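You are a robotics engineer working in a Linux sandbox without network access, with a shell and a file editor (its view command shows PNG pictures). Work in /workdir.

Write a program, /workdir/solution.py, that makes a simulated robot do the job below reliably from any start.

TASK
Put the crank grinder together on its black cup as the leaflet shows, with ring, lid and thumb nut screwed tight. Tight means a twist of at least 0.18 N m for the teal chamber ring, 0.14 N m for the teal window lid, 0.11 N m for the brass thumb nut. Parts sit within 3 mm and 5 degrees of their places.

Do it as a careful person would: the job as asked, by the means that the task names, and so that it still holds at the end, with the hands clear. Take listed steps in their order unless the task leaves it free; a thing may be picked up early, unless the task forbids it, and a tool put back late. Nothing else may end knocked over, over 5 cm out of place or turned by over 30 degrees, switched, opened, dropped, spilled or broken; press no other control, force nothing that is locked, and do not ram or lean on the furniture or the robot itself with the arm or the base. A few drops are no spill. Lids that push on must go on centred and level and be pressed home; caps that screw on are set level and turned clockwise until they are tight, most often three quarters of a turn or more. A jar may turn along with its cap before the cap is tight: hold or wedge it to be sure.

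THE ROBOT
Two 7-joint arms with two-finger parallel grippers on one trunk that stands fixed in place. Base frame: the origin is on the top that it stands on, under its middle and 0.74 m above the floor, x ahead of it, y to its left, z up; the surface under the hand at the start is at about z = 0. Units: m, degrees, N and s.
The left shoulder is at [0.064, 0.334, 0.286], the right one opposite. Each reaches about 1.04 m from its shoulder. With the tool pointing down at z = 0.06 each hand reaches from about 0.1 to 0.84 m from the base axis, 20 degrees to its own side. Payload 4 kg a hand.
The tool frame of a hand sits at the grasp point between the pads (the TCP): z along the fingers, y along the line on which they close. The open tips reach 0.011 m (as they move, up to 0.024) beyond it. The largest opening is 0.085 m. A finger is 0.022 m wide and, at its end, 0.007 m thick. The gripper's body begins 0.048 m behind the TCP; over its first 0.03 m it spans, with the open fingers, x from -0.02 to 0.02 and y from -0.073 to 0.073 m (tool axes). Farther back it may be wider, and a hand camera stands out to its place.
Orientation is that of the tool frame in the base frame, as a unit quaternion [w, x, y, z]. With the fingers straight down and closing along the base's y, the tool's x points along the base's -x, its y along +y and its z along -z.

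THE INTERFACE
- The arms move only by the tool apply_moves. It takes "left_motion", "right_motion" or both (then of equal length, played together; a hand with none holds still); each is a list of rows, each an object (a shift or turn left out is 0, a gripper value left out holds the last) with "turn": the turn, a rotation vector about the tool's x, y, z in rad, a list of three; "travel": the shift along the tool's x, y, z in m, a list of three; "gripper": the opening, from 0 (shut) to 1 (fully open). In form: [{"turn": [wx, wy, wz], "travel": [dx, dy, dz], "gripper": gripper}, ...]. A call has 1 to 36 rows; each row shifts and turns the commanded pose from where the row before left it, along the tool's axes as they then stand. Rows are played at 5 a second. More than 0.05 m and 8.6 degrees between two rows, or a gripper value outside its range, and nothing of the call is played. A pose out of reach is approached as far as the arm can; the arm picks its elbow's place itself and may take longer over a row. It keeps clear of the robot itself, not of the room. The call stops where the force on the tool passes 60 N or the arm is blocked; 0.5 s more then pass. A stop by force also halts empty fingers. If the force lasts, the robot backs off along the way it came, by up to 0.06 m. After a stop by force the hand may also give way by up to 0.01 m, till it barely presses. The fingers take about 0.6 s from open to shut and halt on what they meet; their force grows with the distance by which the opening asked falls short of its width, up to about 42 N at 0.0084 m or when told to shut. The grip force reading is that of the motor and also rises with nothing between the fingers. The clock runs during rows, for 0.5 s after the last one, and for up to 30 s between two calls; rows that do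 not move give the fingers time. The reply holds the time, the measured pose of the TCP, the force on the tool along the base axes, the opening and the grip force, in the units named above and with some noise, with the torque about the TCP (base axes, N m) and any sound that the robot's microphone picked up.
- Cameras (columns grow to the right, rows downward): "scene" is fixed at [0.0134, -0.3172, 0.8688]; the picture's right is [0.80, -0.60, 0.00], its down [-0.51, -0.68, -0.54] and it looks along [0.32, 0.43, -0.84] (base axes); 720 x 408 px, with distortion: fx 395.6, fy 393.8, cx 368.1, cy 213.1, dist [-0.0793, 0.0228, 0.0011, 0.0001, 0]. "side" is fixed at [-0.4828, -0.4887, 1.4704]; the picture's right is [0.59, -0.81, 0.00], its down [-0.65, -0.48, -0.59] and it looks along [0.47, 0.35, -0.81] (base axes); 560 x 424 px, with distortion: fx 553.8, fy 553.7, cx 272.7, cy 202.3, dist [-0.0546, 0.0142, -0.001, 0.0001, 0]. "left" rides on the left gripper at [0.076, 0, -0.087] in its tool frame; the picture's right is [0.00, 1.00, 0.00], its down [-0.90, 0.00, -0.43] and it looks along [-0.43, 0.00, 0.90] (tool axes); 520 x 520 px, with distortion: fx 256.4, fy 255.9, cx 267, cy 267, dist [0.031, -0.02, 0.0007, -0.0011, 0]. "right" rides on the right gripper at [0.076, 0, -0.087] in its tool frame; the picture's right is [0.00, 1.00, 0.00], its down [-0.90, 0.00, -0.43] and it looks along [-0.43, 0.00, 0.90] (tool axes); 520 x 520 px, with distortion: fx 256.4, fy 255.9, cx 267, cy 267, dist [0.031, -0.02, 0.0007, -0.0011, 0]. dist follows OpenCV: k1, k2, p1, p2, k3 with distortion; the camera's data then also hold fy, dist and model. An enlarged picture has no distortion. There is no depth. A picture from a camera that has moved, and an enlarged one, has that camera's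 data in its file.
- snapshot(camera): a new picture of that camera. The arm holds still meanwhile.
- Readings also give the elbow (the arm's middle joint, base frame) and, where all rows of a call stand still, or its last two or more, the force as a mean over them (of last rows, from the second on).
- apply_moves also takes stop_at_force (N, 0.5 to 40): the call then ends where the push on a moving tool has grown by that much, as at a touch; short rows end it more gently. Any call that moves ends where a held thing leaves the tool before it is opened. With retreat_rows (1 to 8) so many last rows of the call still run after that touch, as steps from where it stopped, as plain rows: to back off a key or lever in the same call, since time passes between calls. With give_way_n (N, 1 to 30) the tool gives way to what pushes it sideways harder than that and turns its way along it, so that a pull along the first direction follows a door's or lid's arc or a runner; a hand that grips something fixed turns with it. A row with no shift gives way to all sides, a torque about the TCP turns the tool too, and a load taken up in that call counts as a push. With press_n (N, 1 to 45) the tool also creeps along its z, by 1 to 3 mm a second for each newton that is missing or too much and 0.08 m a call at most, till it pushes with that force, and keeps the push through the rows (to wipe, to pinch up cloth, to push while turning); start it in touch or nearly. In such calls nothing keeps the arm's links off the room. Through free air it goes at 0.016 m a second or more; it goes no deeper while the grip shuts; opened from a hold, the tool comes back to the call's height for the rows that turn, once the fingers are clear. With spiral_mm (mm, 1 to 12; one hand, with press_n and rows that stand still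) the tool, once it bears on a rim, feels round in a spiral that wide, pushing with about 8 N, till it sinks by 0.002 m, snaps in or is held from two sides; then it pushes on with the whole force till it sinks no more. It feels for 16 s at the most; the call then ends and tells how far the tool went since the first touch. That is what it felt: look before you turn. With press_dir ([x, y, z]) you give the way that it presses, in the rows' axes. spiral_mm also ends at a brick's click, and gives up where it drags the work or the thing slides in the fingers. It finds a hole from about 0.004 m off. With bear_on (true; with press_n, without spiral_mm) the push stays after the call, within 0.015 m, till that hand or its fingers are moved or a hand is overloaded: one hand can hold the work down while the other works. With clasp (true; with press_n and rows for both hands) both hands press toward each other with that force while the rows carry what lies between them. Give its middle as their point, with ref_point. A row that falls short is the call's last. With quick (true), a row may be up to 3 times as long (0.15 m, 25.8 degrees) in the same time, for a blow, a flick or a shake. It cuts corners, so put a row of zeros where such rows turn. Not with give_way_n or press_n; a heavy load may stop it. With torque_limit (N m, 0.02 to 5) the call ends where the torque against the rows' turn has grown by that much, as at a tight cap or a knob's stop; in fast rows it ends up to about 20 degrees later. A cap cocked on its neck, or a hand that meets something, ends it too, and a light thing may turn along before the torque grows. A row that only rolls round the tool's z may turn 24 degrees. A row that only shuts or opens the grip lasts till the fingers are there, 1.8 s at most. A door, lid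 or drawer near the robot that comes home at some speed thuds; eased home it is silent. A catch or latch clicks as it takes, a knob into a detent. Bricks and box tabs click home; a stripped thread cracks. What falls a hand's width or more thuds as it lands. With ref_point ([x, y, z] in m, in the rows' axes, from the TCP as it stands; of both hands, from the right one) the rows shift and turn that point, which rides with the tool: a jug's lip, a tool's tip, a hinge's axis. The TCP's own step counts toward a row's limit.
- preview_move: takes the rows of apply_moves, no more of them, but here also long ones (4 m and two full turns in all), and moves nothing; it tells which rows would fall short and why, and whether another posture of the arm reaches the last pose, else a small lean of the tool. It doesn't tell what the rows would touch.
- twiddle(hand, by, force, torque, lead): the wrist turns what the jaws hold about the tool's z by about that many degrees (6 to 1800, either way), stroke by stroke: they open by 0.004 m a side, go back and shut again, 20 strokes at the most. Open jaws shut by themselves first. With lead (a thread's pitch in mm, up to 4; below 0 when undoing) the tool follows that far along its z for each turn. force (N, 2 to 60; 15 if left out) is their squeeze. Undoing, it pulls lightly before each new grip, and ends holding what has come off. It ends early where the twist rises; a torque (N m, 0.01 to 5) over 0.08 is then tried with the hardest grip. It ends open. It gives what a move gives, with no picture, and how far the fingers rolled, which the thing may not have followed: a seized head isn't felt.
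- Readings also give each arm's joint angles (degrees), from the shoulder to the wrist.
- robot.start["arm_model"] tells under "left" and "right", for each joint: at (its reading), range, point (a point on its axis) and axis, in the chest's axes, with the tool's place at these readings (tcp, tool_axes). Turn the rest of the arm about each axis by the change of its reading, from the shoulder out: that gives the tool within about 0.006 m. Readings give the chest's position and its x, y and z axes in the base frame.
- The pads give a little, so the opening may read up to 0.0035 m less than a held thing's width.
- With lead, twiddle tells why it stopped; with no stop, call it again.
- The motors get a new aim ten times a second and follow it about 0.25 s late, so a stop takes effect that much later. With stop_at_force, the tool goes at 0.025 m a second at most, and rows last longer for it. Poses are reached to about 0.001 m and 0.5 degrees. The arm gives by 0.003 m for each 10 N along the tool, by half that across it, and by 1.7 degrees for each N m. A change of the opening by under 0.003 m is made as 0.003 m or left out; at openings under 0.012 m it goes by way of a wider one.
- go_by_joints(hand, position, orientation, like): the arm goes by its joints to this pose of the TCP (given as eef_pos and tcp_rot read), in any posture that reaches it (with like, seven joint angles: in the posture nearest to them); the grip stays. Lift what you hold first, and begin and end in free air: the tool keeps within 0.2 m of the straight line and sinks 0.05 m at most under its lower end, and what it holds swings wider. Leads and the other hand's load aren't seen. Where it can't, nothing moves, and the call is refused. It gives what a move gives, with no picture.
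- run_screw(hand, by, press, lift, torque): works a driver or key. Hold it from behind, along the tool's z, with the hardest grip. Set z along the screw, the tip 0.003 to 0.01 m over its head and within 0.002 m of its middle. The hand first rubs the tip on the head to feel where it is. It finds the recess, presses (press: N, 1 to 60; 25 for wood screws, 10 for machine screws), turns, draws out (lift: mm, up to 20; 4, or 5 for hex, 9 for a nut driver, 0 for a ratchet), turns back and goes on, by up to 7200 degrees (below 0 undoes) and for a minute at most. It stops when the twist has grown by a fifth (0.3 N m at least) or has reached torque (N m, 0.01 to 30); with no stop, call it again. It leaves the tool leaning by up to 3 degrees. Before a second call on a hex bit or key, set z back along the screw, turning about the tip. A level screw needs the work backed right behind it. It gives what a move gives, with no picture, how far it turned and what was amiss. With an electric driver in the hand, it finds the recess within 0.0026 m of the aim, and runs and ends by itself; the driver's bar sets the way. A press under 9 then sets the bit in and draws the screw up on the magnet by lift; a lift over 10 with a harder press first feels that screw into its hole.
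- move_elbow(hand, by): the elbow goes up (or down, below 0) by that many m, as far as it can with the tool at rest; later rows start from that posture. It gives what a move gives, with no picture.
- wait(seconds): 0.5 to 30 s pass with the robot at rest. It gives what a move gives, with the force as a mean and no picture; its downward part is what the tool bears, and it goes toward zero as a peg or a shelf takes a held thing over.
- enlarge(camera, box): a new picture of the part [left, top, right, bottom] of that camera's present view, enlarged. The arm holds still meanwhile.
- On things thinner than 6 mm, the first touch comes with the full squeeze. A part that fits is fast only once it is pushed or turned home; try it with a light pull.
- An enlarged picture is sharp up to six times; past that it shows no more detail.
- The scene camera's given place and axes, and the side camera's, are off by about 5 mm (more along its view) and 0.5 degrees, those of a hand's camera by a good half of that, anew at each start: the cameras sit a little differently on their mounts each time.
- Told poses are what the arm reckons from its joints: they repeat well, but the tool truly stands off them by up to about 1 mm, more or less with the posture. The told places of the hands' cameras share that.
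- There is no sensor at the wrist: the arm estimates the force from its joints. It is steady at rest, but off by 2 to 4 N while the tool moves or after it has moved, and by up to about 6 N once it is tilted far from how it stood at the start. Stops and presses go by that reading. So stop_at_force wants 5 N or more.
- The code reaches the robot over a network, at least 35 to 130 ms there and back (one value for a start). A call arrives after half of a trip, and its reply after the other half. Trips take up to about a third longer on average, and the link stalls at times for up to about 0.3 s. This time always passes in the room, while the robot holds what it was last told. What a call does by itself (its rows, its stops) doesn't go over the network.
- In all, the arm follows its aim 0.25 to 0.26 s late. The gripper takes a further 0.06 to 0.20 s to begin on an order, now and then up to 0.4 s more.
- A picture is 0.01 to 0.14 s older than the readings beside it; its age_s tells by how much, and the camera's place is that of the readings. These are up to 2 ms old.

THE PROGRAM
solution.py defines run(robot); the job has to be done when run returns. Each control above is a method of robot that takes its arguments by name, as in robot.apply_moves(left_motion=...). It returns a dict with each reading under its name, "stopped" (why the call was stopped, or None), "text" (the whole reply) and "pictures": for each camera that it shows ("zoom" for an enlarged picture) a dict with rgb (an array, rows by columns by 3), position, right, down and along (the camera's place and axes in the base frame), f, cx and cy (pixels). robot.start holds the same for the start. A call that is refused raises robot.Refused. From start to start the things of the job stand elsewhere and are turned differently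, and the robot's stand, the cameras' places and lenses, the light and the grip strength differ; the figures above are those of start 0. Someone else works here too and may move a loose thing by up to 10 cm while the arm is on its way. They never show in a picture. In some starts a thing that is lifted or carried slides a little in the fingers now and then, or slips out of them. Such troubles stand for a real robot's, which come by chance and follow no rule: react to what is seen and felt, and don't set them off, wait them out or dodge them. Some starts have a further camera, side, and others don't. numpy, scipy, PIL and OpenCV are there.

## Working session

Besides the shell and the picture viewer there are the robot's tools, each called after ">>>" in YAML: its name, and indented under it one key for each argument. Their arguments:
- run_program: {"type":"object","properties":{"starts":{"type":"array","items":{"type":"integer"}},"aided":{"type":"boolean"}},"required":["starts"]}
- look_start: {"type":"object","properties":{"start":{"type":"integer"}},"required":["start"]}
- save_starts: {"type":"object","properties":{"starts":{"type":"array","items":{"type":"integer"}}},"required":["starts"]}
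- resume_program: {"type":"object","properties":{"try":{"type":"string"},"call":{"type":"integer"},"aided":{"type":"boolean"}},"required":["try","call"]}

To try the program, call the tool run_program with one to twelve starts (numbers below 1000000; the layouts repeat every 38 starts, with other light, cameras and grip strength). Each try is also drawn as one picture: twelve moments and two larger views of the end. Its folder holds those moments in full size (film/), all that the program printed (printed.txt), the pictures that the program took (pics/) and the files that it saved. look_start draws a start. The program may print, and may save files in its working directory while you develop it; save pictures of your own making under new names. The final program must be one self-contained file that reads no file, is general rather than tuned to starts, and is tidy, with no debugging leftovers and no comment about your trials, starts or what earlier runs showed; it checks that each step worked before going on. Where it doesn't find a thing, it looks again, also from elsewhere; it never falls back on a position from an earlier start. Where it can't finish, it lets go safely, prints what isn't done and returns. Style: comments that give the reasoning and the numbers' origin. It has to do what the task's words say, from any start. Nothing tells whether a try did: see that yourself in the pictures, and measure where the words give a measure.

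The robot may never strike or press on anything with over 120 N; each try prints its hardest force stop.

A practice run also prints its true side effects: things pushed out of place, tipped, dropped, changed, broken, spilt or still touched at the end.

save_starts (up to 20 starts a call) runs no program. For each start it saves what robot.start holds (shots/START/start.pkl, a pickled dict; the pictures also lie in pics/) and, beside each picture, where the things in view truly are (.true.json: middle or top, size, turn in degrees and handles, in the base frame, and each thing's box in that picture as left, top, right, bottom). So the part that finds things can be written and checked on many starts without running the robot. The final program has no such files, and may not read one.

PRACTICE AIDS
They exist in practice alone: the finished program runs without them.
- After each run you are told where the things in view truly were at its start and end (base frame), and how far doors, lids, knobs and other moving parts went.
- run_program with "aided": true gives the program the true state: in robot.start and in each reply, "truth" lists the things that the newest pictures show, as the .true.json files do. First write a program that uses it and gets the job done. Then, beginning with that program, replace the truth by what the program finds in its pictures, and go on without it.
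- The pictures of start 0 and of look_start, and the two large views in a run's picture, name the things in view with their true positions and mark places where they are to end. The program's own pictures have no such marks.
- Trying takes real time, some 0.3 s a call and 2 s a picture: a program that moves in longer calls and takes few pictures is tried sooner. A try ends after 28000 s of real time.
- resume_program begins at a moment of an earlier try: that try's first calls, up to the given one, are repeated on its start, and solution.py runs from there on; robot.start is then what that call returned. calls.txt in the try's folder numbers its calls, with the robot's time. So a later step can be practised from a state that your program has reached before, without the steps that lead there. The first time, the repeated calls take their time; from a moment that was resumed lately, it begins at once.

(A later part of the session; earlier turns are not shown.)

```bash
cd /workdir; grep -n "def " src/j_hands.py src/i_bench.py src/g_eyes.py | cut -c1-120; sed -n '/def inspect/,$p' src/i_bench.py
```

```text
src/j_hands.py:16:    def grasp(self, grip, spot, yaw, pitch=0.0):
src/j_hands.py:22:    def ways_to_take(self, part, spot):
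src/j_hands.py:35:    def pick(self, part):
src/j_hands.py:72:    def grips(self, hand, width):
src/j_hands.py:76:    def empty(self, hand):
src/j_hands.py:80:    def top(self, parts):
src/j_hands.py:83:    def rise(self, hand):
src/j_hands.py:91:    def carried(self, hand):
src/j_hands.py:94:    def regard(self, hand):
src/j_hands.py:109:    def lower(self, hand, goal):
src/j_hands.py:122:    def release(self, hand):
src/j_hands.py:128:    def placing(self, hand, point, yaw, lean):
src/j_hands.py:139:    def land(self, hand, point, lean=90.0):
src/j_hands.py:153:    def set_down(self, hand, points, bonus):
src/j_hands.py:166:    def room(self, points, parts):
src/j_hands.py:170:    def put_aside(self, hand):
src/j_hands.py:179:    def fetch(self, part):
src/i_bench.py:16:def leeway(part, rise=0.001, tilt=0.0):
src/i_bench.py:24:    def __init__(self, robot):
src/i_bench.py:35:    def site(self):
src/i_bench.py:39:    def marker(self):
src/i_bench.py:43:    def obstacles(self, parts):
src/i_bench.py:46:    def others(self, *but):
src/i_bench.py:49:    def load(self, hand):
src/i_bench.py:52:    def record(self, part, spot):
src/i_bench.py:60:    def convincing(self, fit, part):
src/i_bench.py:65:    def parked(self, hand):
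src/i_bench.py:68:    def park(self, hand):
src/i_bench.py:77:    def sight(self, poses, point, but=None):
src/i_bench.py:84:    def go(self, hands, poses, gap, parts, bonus=0.0, alone=True, flip=False):
src/i_bench.py:105:    def look_at(self, point, distance, but=None, earlier=()):
src/i_bench.py:115:    def overview(self, hand):
src/i_bench.py:119:    def survey(self, lookouts):
src/i_bench.py:129:    def explore(self):
src/i_bench.py:153:    def calibrate(self, hand, overviews):
src/i_bench.py:180:    def inspect(self, part, point):
src/i_bench.py:193:    def searches(self, near):
src/i_bench.py:203:    def locate(self, part, overviews=None, near=None):
src/i_bench.py:220:    def refresh(self):
src/g_eyes.py:17:    def __init__(self, rig):
src/g_eyes.py:22:    def zoom(self, hand, points, margin):
src/g_eyes.py:36:    def fit(self, hand, part, guesses, radius, spread):
src/g_eyes.py:42:    def calibrate(self, hand, fits):
src/g_eyes.py:48:        def arrange(x):
src/g_eyes.py:65:def find(tracer, guesses, radius, spread):
src/g_eyes.py:71:def find_lying(part, views, point, radius):
    def inspect(self, part, point):
        """Looks closely at a patch of the part's colour; True if it is the part."""
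        floor = self.spots[part].point[2] if part in self.built else 0.0
        point = point + floor * UP
        hand = self.look_at(point + part.patch[2] * UP, 0.1, but=part)
        # The crank's patch is its knob, and its arm may point any way from there.
        guesses = [standing(point - CRANK_ARM * toward(yaw), yaw) for yaw in np.arange(0, 360, 6.0)] if part is CRANK else [standing(point)]
        fit = self.eyes.fit(hand, part, guesses, 0.012 if part in (CRANK, NUT) else 0.018, leeway(part))
        if self.convincing(fit, part):
            self.record(part, standing(np.r_[fit.spot.point[:2], floor], fit.spot.yaw))
            return True
        return False

    def searches(self, near):
        """Ever wider sets of overviews: round a place, then of the whole table, then from elsewhere."""
        if near is not None:
            try:
                yield [self.overview(self.look_at(near * LEVEL + 0.12 * UP, 0.18))]
            except Trouble:
                pass
        for lookouts in LOOKOUTS:
            yield self.survey(lookouts)

    def locate(self, part, overviews=None, near=None):
        """Finds a part, or the stack by its marker, trying the patches nearest to `near` first."""
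        floor = self.spots[part].point[2] if part in self.built else 0.0
        if part not in self.built:
            self.spots.pop(part, None)
        taken = self.others(*self.built) if part in self.built else self.others()
        for overviews in chain([overviews] if overviews else [], self.searches(near)):
            places = [point for point in candidates(part, overviews, self.furniture + self.rig.body, floor)
                      if all(norm((point - self.spots[other].point)[:2]) > 0.025 for other in taken)]
            for point in sorted(places[:4], key=lambda point: near is not None and norm((point - near)[:2]) > 0.15):
                try:
                    if self.inspect(part, point):
                        return
                except Trouble as trouble:
                    print(f"A look for the {part.name} failed: {trouble}.")
        raise Trouble(f"the {part.name} was not found")

    def refresh(self):
        """Finds those loose parts anew whose place the parked hands' cameras show empty."""
        for hand in HANDS:
            self.park(hand)
        overviews = [self.overview(hand) for hand in HANDS]
        hiding = self.obstacles(self.built) + self.rig.body
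        for part in self.others(*self.built):
            point = self.spots[part].place(vec(CRANK_ARM * (part is CRANK), 0, 0))
            seeing = [overview for overview in overviews if overview.sees(point + part.patch[2] * UP, hiding)]
            if seeing and not any((norm(overview.patches(part, hiding) - point) < 0.015).any() for overview in seeing):
                self.locate(part, overviews, point)
```

```bash
cd /workdir; ls; wc -l src/*.py
```

```text
__pycache__
dev
pics
runs
shots
solution.py
src
start0
   113 src/a_head.py
   143 src/c_arm.py
   233 src/d_rig.py
   231 src/e_view.py
    99 src/f_parts.py
    89 src/g_eyes.py
   128 src/h_survey.py
   230 src/i_bench.py
   187 src/j_hands.py
   175 src/k_build.py
   182 src/l_screw.py
   100 src/m_job.py
  1910 total
```

```bash
cd /workdir; cat src/a_head.py src/c_arm.py src/d_rig.py
```

```text
"""Assemble the crank grinder on its black cup."""
from collections import namedtuple
from itertools import chain

import cv2
import numpy as np
from numpy.lib.stride_tricks import sliding_window_view
from scipy.spatial.transform import Rotation

MM = 0.001
UP = np.array([0.0, 0.0, 1.0])
LEVEL = np.array([1.0, 1.0, 0.0])
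HANDS = ("left", "right")
SIDE = {"left": 1.0, "right": -1.0}
OTHER = {"left": "right", "right": "left"}


class Trouble(Exception):
    """A step did not work out; the caller may look again and repeat it."""


# ---------------------------------------------------------------- geometry

def vec(*values):
    return np.array(values, float)


def norm(v):
    return np.linalg.norm(v, axis=-1)


def wrap(angle, period=360.0):
    return (angle + period / 2) % period - period / 2


def heading(v):
    return np.degrees(np.arctan2(v[..., 1], v[..., 0]))


def toward(yaw):
    """Level unit vector(s) with the given heading in degrees."""
    a = np.radians(yaw)
    return np.stack([np.cos(a), np.sin(a), np.zeros_like(a)], -1)


def rotation(rotvec):
    """Matrices for an array of rotation vectors (rad)."""
    rotvec = np.array(rotvec, float)
    return Rotation.from_rotvec(rotvec.reshape(-1, 3)).as_matrix().reshape(rotvec.shape + (3,))


def rotvec(matrix):
    return Rotation.from_matrix(matrix.reshape(-1, 3, 3)).as_rotvec().reshape(matrix.shape[:-1])


def spin(yaw):
    return rotation(np.radians(yaw)[..., None] * UP)


def apply(matrix, v):
    return np.einsum("...ij,...j->...i", matrix, v)


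# A tool pose is six numbers: the TCP, the yaw in degrees (the heading of the tool's x, where the
# camera sits) and the level rotation vector, in degrees, by which the tool leans from straight
# down. Yaw is never wrapped, so a straight line between two poses says which way the wrist rolls.
DOWN = np.diag([1.0, -1.0, -1.0])


def pose_at(point, yaw, pitch=0.0):
    """A positive pitch swings the fingers toward the camera's side and the wrist away from it."""
    return np.r_[point, yaw, -pitch * toward(yaw + 90.0)[:2]]


def axes_of(pose):
    lean = np.concatenate([pose[..., 4:6], np.zeros_like(pose[..., :1])], -1)
    return rotation(np.radians(lean)) @ spin(pose[..., 3]) @ DOWN


def pose_of(point, axes):
    hinge = np.cross(-UP, axes[:, 2])
    lean = hinge * np.arctan2(norm(hinge), -axes[2, 2]) / max(norm(hinge), 1e-12)
    return np.r_[point, heading(rotation(-lean) @ axes[:, 0]), np.degrees(lean[:2])]


def shifted(pose, shift):
    return pose + np.r_[shift, 0.0, 0.0, 0.0]


def raised(pose, height):
    return np.r_[pose[:2], height, pose[3:]]


def backed(pose, distance):
    """The pose drawn back along its fingers."""
    return shifted(pose, -distance * axes_of(pose)[:, 2])


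def turned(pose, pivot, angle):
    """The pose swung about the upright through the pivot."""
    turn = spin(angle)
    return np.r_[pivot + turn @ (pose[:3] - pivot), pose[3] + angle, turn[:2, :2] @ pose[4:]]


def reach(gap):
    """How far the finger tips stand beyond the TCP: 11 mm when open, and more as the 57.5 mm
    links swing in (24 mm when shut, as the robot's description says)."""
    return 0.011 + np.sqrt(0.0575 ** 2 - (gap / 2 - 0.0056) ** 2) - 0.044


def grip_pose(point, yaw, pitch, width, inset):
    """The pose whose pads, `width` apart, have the point `inset` behind their tips."""
    return backed(pose_at(point, yaw, pitch), reach(width) - inset)


# ---------------------------------------------------------------- arms and obstacles

class Arm:
    """Kinematics of one arm from the robot's own model, for whole arrays of postures at once."""

    def __init__(self, start, hand):
        model = start["arm_model"][hand]
        chest, origin = np.array(start["chest axes"]).T, np.array(start["chest position"])
        self.at, self.range = np.array(model["at"]), np.array(model["range"])
        self.points = np.array(model["point"]) @ chest.T + origin
        self.axes = np.array(model["axis"]) @ chest.T
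        self.axes /= norm(self.axes)[:, None]
        self.tcp = chest @ model["tcp"] + origin
        self.tool = chest @ np.array(model["tool_axes"]).T
        # With all joints at zero the arm points straight up: that shows the lengths of upper
        # arm, forearm and hand, and the sense in which each joint counts.
        tcp, self.zero_tool, points, axes = self.forward(np.zeros(7))
        self.sense = np.sign(axes[:, 1] + axes[:, 2])
        self.shoulder = np.r_[points[0, :2], points[1, 2]]
        self.lengths = np.diff([points[1, 2], points[3, 2], points[5, 2], tcp[2]])

    def forward(self, q):
        """TCP, tool axes, and a point and the direction of each joint's axis."""
        turns = rotation(np.radians(q - self.at)[..., None] * self.axes)
        total, shift = np.broadcast_to(np.eye(3), q.shape[:-1] + (3, 3)), np.zeros(q.shape[:-1] + (3,))
        points, axes = [], []
        for i in range(7):
            points.append(total @ self.points[i] + shift)
            axes.append(total @ self.axes[i])
            total = total @ turns[..., i, :, :]
            shift = points[-1] - total @ self.points[i]
        return total @ self.tcp + shift, total @ self.tool, np.stack(points, -2), np.stack(axes, -2)

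    def upright(self, poses, flip=False):
        """Joint angles with the elbow straight up, good to a degree or two; NaN out of reach.
        With `flip` the wrist bends the other way, which suits a level hand."""
        upper, fore, hand = self.lengths
        tool = axes_of(poses)
        wrist = poses[..., :3] - hand * tool[..., 2] - self.shoulder
        span = norm(wrist)
        with np.errstate(invalid="ignore"):
            elbow = np.arccos((span ** 2 - upper ** 2 - fore ** 2) / (2 * upper * fore))
        swing = np.arctan2(wrist[..., 1], wrist[..., 0])
        lift = np.arccos(wrist[..., 2] / span) - np.arctan2(fore * np.sin(elbow), upper + fore * np.cos(elbow))
        forearm = spin(np.degrees(swing)) @ rotation(np.nan_to_num(lift + elbow)[..., None] * vec(0, 1, 0))
        rest = np.swapaxes(forearm, -1, -2) @ tool @ self.zero_tool.T
        angles = [swing, lift, 0 * swing, elbow, np.arctan2(rest[..., 1, 2], rest[..., 0, 2]),
                  np.arccos(np.clip(rest[..., 2, 2], -1, 1)), np.arctan2(rest[..., 2, 1], -rest[..., 2, 0])]
        q = np.degrees(np.stack(angles, -1)) * self.sense
        return wrap(q * vec(1, 1, 1, 1, 1, -1, 1) + vec(0, 0, 0, 0, 180, 0, 180)) if flip else q

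    def follow(self, q, paths):
        """Joint angles along paths (path, step, 6). apply_moves makes the least joint motion
        for each step, so the same rule foretells its postures; NaN where it would fall short."""
        q = np.tile(q, (len(paths), 1))
        tools, out = axes_of(paths), np.empty(paths.shape[:2] + (7,))
        lost = np.zeros(len(paths), bool)
        for k in range(paths.shape[1]):
            for _ in range(2):
                tcp, tool, points, axes = self.forward(q)
                error = np.concatenate([paths[:, k, :3] - tcp, rotvec(tools[:, k] @ np.swapaxes(tool, 1, 2))], 1)
                jac = np.concatenate([np.cross(axes, tcp[:, None] - points), axes], 2)
                gain = np.linalg.solve(np.swapaxes(jac, 1, 2) @ jac + 1e-4 * np.eye(6), error[..., None])
                q = q + np.degrees(jac @ gain)[..., 0]
            lost |= norm(error[:, :3]) > 0.01
            out[:, k] = np.where(lost[:, None], np.nan, q)
        return out

    def slack(self, q):
        """Degrees to the nearest joint limit. A nearly straight elbow or wrist counts as a limit
        too: there the joints have to race for the tool to keep its line."""
        room = np.minimum(q - self.range[:, 0], self.range[:, 1] - q).min(-1)
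        return np.nan_to_num(np.minimum(room, np.minimum(q[..., 3] - 20, np.abs(q[..., 5]) - 4)), nan=-99.0)

    def balls(self, q, gap):
        """Centres and radii of balls that cover hand, forearm and upper arm."""
        tcp, tool, points, _ = self.forward(np.nan_to_num(q))
        hand = hand_balls(gap)
        share = np.linspace(0, 1, 6)[1:, None]
        wrist, elbow = points[..., 5:6, :], points[..., 3:4, :]
        centres = [tcp[..., None, :] + hand[:, :3] @ np.swapaxes(tool, -1, -2),
                   wrist + share * (elbow - wrist), elbow + share * (self.shoulder - elbow)]
        return np.concatenate(centres, -2), np.r_[hand[:, 3], [0.052] * 5, [0.062] * 5]


def hand_balls(gap):
    """x, y, z and radius in the tool frame, measured on pictures that one hand took of the other."""
    tip, balls = reach(gap), []
    for side in (-1, 1):
        balls += [(x, side * (gap / 2 + 0.004), tip - 0.005, 0.005) for x in (-0.006, 0.006)]
        balls += [(x, side * (gap / 2 + 0.007), tip - back, 0.008) for x in (-0.004, 0.004) for back in (0.015, 0.028)]
        balls += [(0, side * (gap / 2 + 0.013), tip - 0.052, 0.02),
                  (0, side * (0.042 + gap / 6), -0.058, 0.02), (0, side * (0.042 + gap / 6), -0.08, 0.02),
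                  (0.058, side * 0.022, -0.15, 0.03)]
    balls += [(0, 0, -0.072, 0.026), (-0.04, 0, -0.098, 0.027), (0.083, 0, -0.097, 0.023), (0.055, 0, -0.113, 0.012)]
    balls += [(0, 0, z, 0.042) for z in (-0.12, -0.16, -0.21)] + [(0, 0, z, 0.05) for z in (-0.26, -0.31)]
    return np.array(balls)


# An obstacle is a function that gives the distance of points from its surface.

def outside(*excess):
    excess = np.stack(excess)
    return np.linalg.norm(np.maximum(excess, 0), axis=0) + np.minimum(excess.max(0), 0)


def drum(centre, radius, height):
    return lambda p: outside(norm(p[..., :2] - centre[:2]) - radius, p[..., 2] - height)


def block(centre, yaw, size):
    def distance(p):
        excess = np.abs((p - centre) @ spin(yaw)) - np.array(size) / 2
        return outside(*np.moveaxis(excess, -1, 0))
    return distance


def rod(a, b, radius):
    def distance(p):
        share = np.clip((p - a) @ (b - a) / norm(b - a) ** 2, 0, 1)
        return norm(p - a - share[..., None] * (b - a)) - radius
    return distance


# The leaflet is an A3 board that leans back by 30 degrees on a stand 7 mm thick and 196 mm deep.
BOARD_WIDTH, BOARD_LENGTH, BOARD_LEAN, BOARD_DEPTH = 0.42, 0.304, np.radians(30), 0.196


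def easel(foot, yaw):
    """foot: the middle of the board's lower edge; yaw: the heading from its face to its back."""
    def distance(p):
        back, side, up = np.moveaxis((p - foot) @ spin(yaw), -1, 0)
        return outside(up * np.sin(BOARD_LEAN) - back * np.cos(BOARD_LEAN), back - BOARD_DEPTH,
                       np.abs(side) - BOARD_WIDTH / 2, up - BOARD_LENGTH * np.cos(BOARD_LEAN))
    return distance


# The robot's trunk, measured on pictures: a round foot, a neck, a flat bracket and a pole that leans back.
TRUNK = [drum(vec(0, 0), 0.053, 0.037), drum(vec(0, 0), 0.038, 0.08),
         block(vec(-0.018, 0, 0.086), 0.0, (0.178, 0.058, 0.03)), rod(vec(0, 0, 0.09), vec(-0.14, 0, 0.7), 0.024),
         rod(vec(-0.14, 0, 0.7), vec(-0.08, 0, 0.95), 0.07)]


# ---------------------------------------------------------------- moving

FULL_GAP = 0.085
SHUT = 0.0
# A move by joints may sink by 5 cm; from this height it still clears the leaflet's top at 0.265 m.
ALOFT = 0.4


def opening(gap):
    return float(np.clip(gap / FULL_GAP, 0.0, 1.0))


def polyline(corners, step, turn=8.0):
    """Poses along straight legs, at most `step` and `turn` degrees apart. Each corner comes twice,
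    so that the arm, which follows 0.25 s late, does not cut it."""
    poses = []
    for a, b in zip(corners[:-1], corners[1:]):
        d = b - a
        count = int(np.ceil(max(norm(d[:3]) / step, (abs(d[3]) + norm(d[4:])) / turn, 1e-6)))
        poses += [a] * bool(poses) + list(np.linspace(a, b, count + 1)[1:])
    return np.array(poses)


def rows_along(start, poses):
    poses = np.vstack([start, poses])
    tools = axes_of(poses)
    back = np.swapaxes(tools[:-1], 1, 2)
    return [{"travel": t.tolist(), "turn": w.tolist()}
            for t, w in zip(apply(back, np.diff(poses[:, :3], axis=0)), rotvec(back @ tools[1:]))]


class Rig:
    """The robot's readings, and motion that keeps clear of the obstacles it is told about."""

    def __init__(self, robot):
        self.robot = robot
        self.state = dict(robot.start)
        self.arms = {hand: Arm(robot.start, hand) for hand in HANDS}
        # Each arm stands on a column of 47 mm radius with the shoulder's housing on top.
        self.body = TRUNK + [drum(arm.shoulder, 0.05, 0.3) for arm in self.arms.values()]
        self.housings = [rod(arm.shoulder - 0.06 * UP, arm.shoulder, 0.072) for arm in self.arms.values()]
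        self.random = np.random.default_rng(0)
        # Rows count from the pose last commanded, which friction keeps up to 1 mm from the measured one.
        self.aims = {hand: self.pose(hand) for hand in HANDS}

    def call(self, name, **arguments):
        try:
            reply = getattr(self.robot, name)(**arguments)
        except self.robot.Refused as refusal:
            raise Trouble(f"{name} was refused: {refusal}") from None
        self.state.update(reply)
        return reply

    def pose(self, hand):
        w, x, y, z = self.state[hand + "_tcp_rot"]
        return pose_of(np.array(self.state[hand + "_eef_pos"]), Rotation.from_quat([x, y, z, w]).as_matrix())

    def joints(self, hand):
        return np.array(self.state[hand + "_joint angles"])

    def gap(self, hand):
        return float(np.clip(self.state[hand + "_finger_gap"], 0.0, FULL_GAP))

    def play(self, hand, rows, **options):
        """Plays rows, 36 to a call. Returns why they stopped early, or None."""
        for first in range(0, len(rows), 36):
            batch = rows[first:first + 36]
            stopped = self.call("apply_moves", **{hand + "_motion": batch}, **options)["stopped"]
            if stopped:
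                self.aims[hand] = self.pose(hand)
                if "left the tool" in stopped:
                    raise Trouble("the part has slipped out of the fingers")
                return stopped
            point, tool = self.aims[hand][:3], axes_of(self.aims[hand])
            for row in batch:
                point, tool = point + tool @ row.get("travel", np.zeros(3)), tool @ rotation(row.get("turn", np.zeros(3)))
            # Pressing leaves the tool 6 mm short at most; more than that means a row was out of reach.
            self.aims[hand] = pose_of(point, tool) if norm(point - self.pose(hand)[:3]) < 0.008 else self.pose(hand)
        return None

    def glide(self, hand, poses, **options):
        return self.play(hand, rows_along(self.aims[hand], poses), **options)

    def line(self, hand, goal, step=0.02, **options):
        """Straight to a nearby pose, rolling the short way round."""
        start = self.aims[hand].copy()
        start[3] = goal[3] - wrap(goal[3] - start[3])
        return self.glide(hand, polyline([start, goal], step), **options)

    def shift(self, hand, by, step=0.02, **options):
        return self.line(hand, shifted(self.aims[hand], by), step, **options)

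    def set_gap(self, hand, gap):
        self.play(hand, [{"gripper": opening(gap)}])

    def miss(self, hand):
        """By how much the tool is off the place commanded."""
        return self.pose(hand)[:3] - self.aims[hand][:3]

    def settle(self, hand):
        """For a hand in free air. The record of the commanded pose drifts, most after a stop, while
        friction scatters the measured one about it: the truth lies between the two."""
        error = self.pose(hand) - self.aims[hand]
        error[3] = wrap(error[3])
        self.aims[hand] = self.aims[hand] + error * (1.0 if norm(error[:3]) > 0.002 else 0.6)

    def relax(self, hand):
        """Takes the push off the tool without moving it."""
        self.shift(hand, self.miss(hand)[2] * UP)

    def limbs(self, looking=None):
        """Obstacles for the arms as they stand, without the hand whose camera is looking."""
        rods = []
        for hand, arm in self.arms.items():
            tcp, _, points, _ = arm.forward(self.joints(hand))
            rods += [rod(arm.shoulder, points[3], 0.05), rod(points[3], points[5], 0.045)]
            rods += [rod(points[5], tcp, 0.06)] * (hand != looking)
        return rods

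    def rate(self, hand, poses, gap, obstacles, load=None, flip=False):
        """A mark up to 15 for each row of poses (row, pose, 6): 10 for 20 mm of room, 5 for 30
        degrees to the joint limits; minus infinity where the arm cannot go."""
        arm = self.arms[hand]
        q = arm.upright(poses, flip)
        slack, marks = arm.slack(q).min(-1), np.full(len(poses), -np.inf)
        able = np.flatnonzero(slack > 3)
        if len(able):
            room = self.clearance(hand, q[able], gap, obstacles, load, other=False).min(-1)
            marks[able] = np.where(room > 0.002, 500 * np.minimum(room, 0.02) + np.minimum(slack[able], 30) / 6, -np.inf)
        return marks

    def clearance(self, hand, q, gap, obstacles, load=None, other=None):
        """Least distance, for each posture, of the arm and its load (balls in the tool frame)
        from the obstacles, the table, the robot's body and the other arm (joints, gap)."""
        arm = self.arms[hand]
        centres, radii = arm.balls(q, gap)
        if load is not None:
            tcp, tool, _, _ = arm.forward(np.nan_to_num(q))
            centres = np.concatenate([tcp[..., None, :] + load[:, :3] @ np.swapaxes(tool, -1, -2), centres], -2)
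            radii = np.r_[load[:, 3], radii]
        # The upper arm starts at its own shoulder, so it is left out against the body.
        low, low_radii = centres[..., :-5, :], radii[:-5]
        gaps = [(obstacle(low) - low_radii).min(-1) for obstacle in obstacles + self.body + self.housings]
        gaps.append((TRUNK[-2](centres) - radii).min(-1))
        # The table's height is known to a millimetre, so it needs half the room of what was seen;
        # finger tips and load, the small balls, are meant to get down to it.
        above = low[..., 2] - low_radii
        gaps.append(np.where(low_radii < 0.011, above + 0.012, 2 * above - 0.004).min(-1))
        if other is not False:
            others, other_radii = self.arms[OTHER[hand]].balls(*(other or (self.joints(OTHER[hand]), self.gap(OTHER[hand]))))
            squares = (centres ** 2).sum(-1)[..., None] + (others ** 2).sum(-1) - 2 * centres @ others.T
            gaps.append((np.sqrt(np.abs(squares)) - radii[:, None] - other_radii).min((-1, -2)))
        return np.min(gaps, 0)

    def reachable(self, hand, start, poses):
        """The robot's own check, which also knows how far it keeps from itself."""
        picked = poses[np.unique(np.linspace(0, len(poses) - 1, 36).round().astype(int))]
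        return "every row is in reach" in self.call("preview_move", **{hand + "_motion": rows_along(start, picked)})["text"]

    def routes(self, start, goal, attempt):
        """Corners of candidate paths: first straight and over the top, then by random detours."""
        middle = (start + goal) / 2
        top = max(start[2], goal[2])
        if attempt == 0:
            yield [start, goal]
            for z in top + vec(0.0, 0.04, 0.1, 0.2):
                yield [start, raised(start, z), raised(goal, z), goal]
            return
        for _ in range(25):
            scatter = self.random.normal(size=6) * vec(0.05, 0.05, 0, 25, 4, 4) * attempt
            via = raised(middle + scatter, min(start[2], goal[2]) + self.random.choice([0, 0.03, 0.08, 0.16]) * attempt)
            z = max(via[2], top)
            yield [start, via, goal]
            yield [start, raised(start, z), raised(via, z), raised(goal, z), goal]

    def plan(self, hand, goal, obstacles, load=None, then=(), step=0.04, margin=0.015, attempts=4):
        """Poses of a clear path to the goal from which the poses `then` can be reached in turn, or None."""
        arm, start, gap = self.arms[hand], self.aims[hand], self.gap(hand)
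        goals = [goal + vec(0, 0, 0, 360 * k, 0, 0) for k in range(-2, 3) if abs(goal[3] + 360 * k - start[3]) < 400]
        slack_now = arm.slack(self.joints(hand))
        for attempt in range(attempts):
            routes = [route for end in goals for route in self.routes(start, end, attempt)]
            paths = [np.vstack([start, polyline(route, 0.02)]) for route in routes]
            tails = [polyline([path[-1]] + [pose + path[-1] - goal for pose in then], 0.03) if then else path[-1:]
                     for path in paths]
            count = max(len(path) + len(tail) for path, tail in zip(paths, tails))
            poses = np.array([np.vstack([path, tail] + [tail[-1]] * (count - len(path) - len(tail)))
                              for path, tail in zip(paths, tails)])
            joints = arm.follow(self.joints(hand), poses)
            costs = []
            for index in np.flatnonzero(arm.slack(joints).min(1) > min(2.5, slack_now - 0.5)):
                path = paths[index]
                clear = self.clearance(hand, joints[index, :len(path)], gap, obstacles, load)
                # A path that begins or ends in a tight spot has to gain room as it leaves the spot.
                need = np.minimum.reduce([np.full(len(path), margin)] + [
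                    clear[end] - 0.002 + 0.1 * norm(path[:, :3] - path[end, :3]) for end in (0, -1)])
                if (clear >= need).all() and clear[-1] > 0:
                    # Height costs extra with a load: what slips from low down stays upright.
                    height = 0 if load is None else 600 * path[:, 2].mean()
                    costs.append((len(path) + height, index))
            for _, index in sorted(costs)[:3]:
                if self.reachable(hand, start, poses[index, 1:]):
                    return polyline(routes[index], step)
        return None

    def travel(self, hand, goal, obstacles, load=None, then=()):
        """Goes to the goal by a clear path, gently with a load. Returns whether there was one."""
        path = self.plan(hand, goal, obstacles, load, then, 0.04 if load is None else 0.025)
        if path is not None:
            # The last rows stand still, so that the arm is at rest for the picture that follows.
            stopped = self.glide(hand, np.vstack([path, path[-1], path[-1]]))
            if stopped or norm(self.pose(hand)[:3] - goal[:3]) > 0.012:
                raise Trouble(f"the {hand} arm fell short ({stopped or 'out of reach'})")
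            self.settle(hand)
        return path is not None

    def leap(self, hand, goal, obstacles, flip=False):
        """Takes an empty hand up aloft and from there by its joints to above the goal, elbow up.
        Unlike rows, this can flip the wrist. Returns whether it could."""
        goal = raised(goal, ALOFT)
        like, (x, y, z, w) = self.arms[hand].upright(goal, flip), Rotation.from_matrix(axes_of(goal)).as_quat()
        if self.arms[hand].slack(like) < 0:
            return False
        if self.aims[hand][2] < ALOFT - 0.01 and not self.travel(hand, raised(self.aims[hand], ALOFT), obstacles):
            return False
        try:
            stopped = self.call("go_by_joints", hand=hand, position=goal[:3].tolist(), orientation=[w, x, y, z], like=like.tolist())["stopped"]
        except Trouble:
            return False
        self.aims[hand] = self.pose(hand) if stopped else goal
        return not stopped
```

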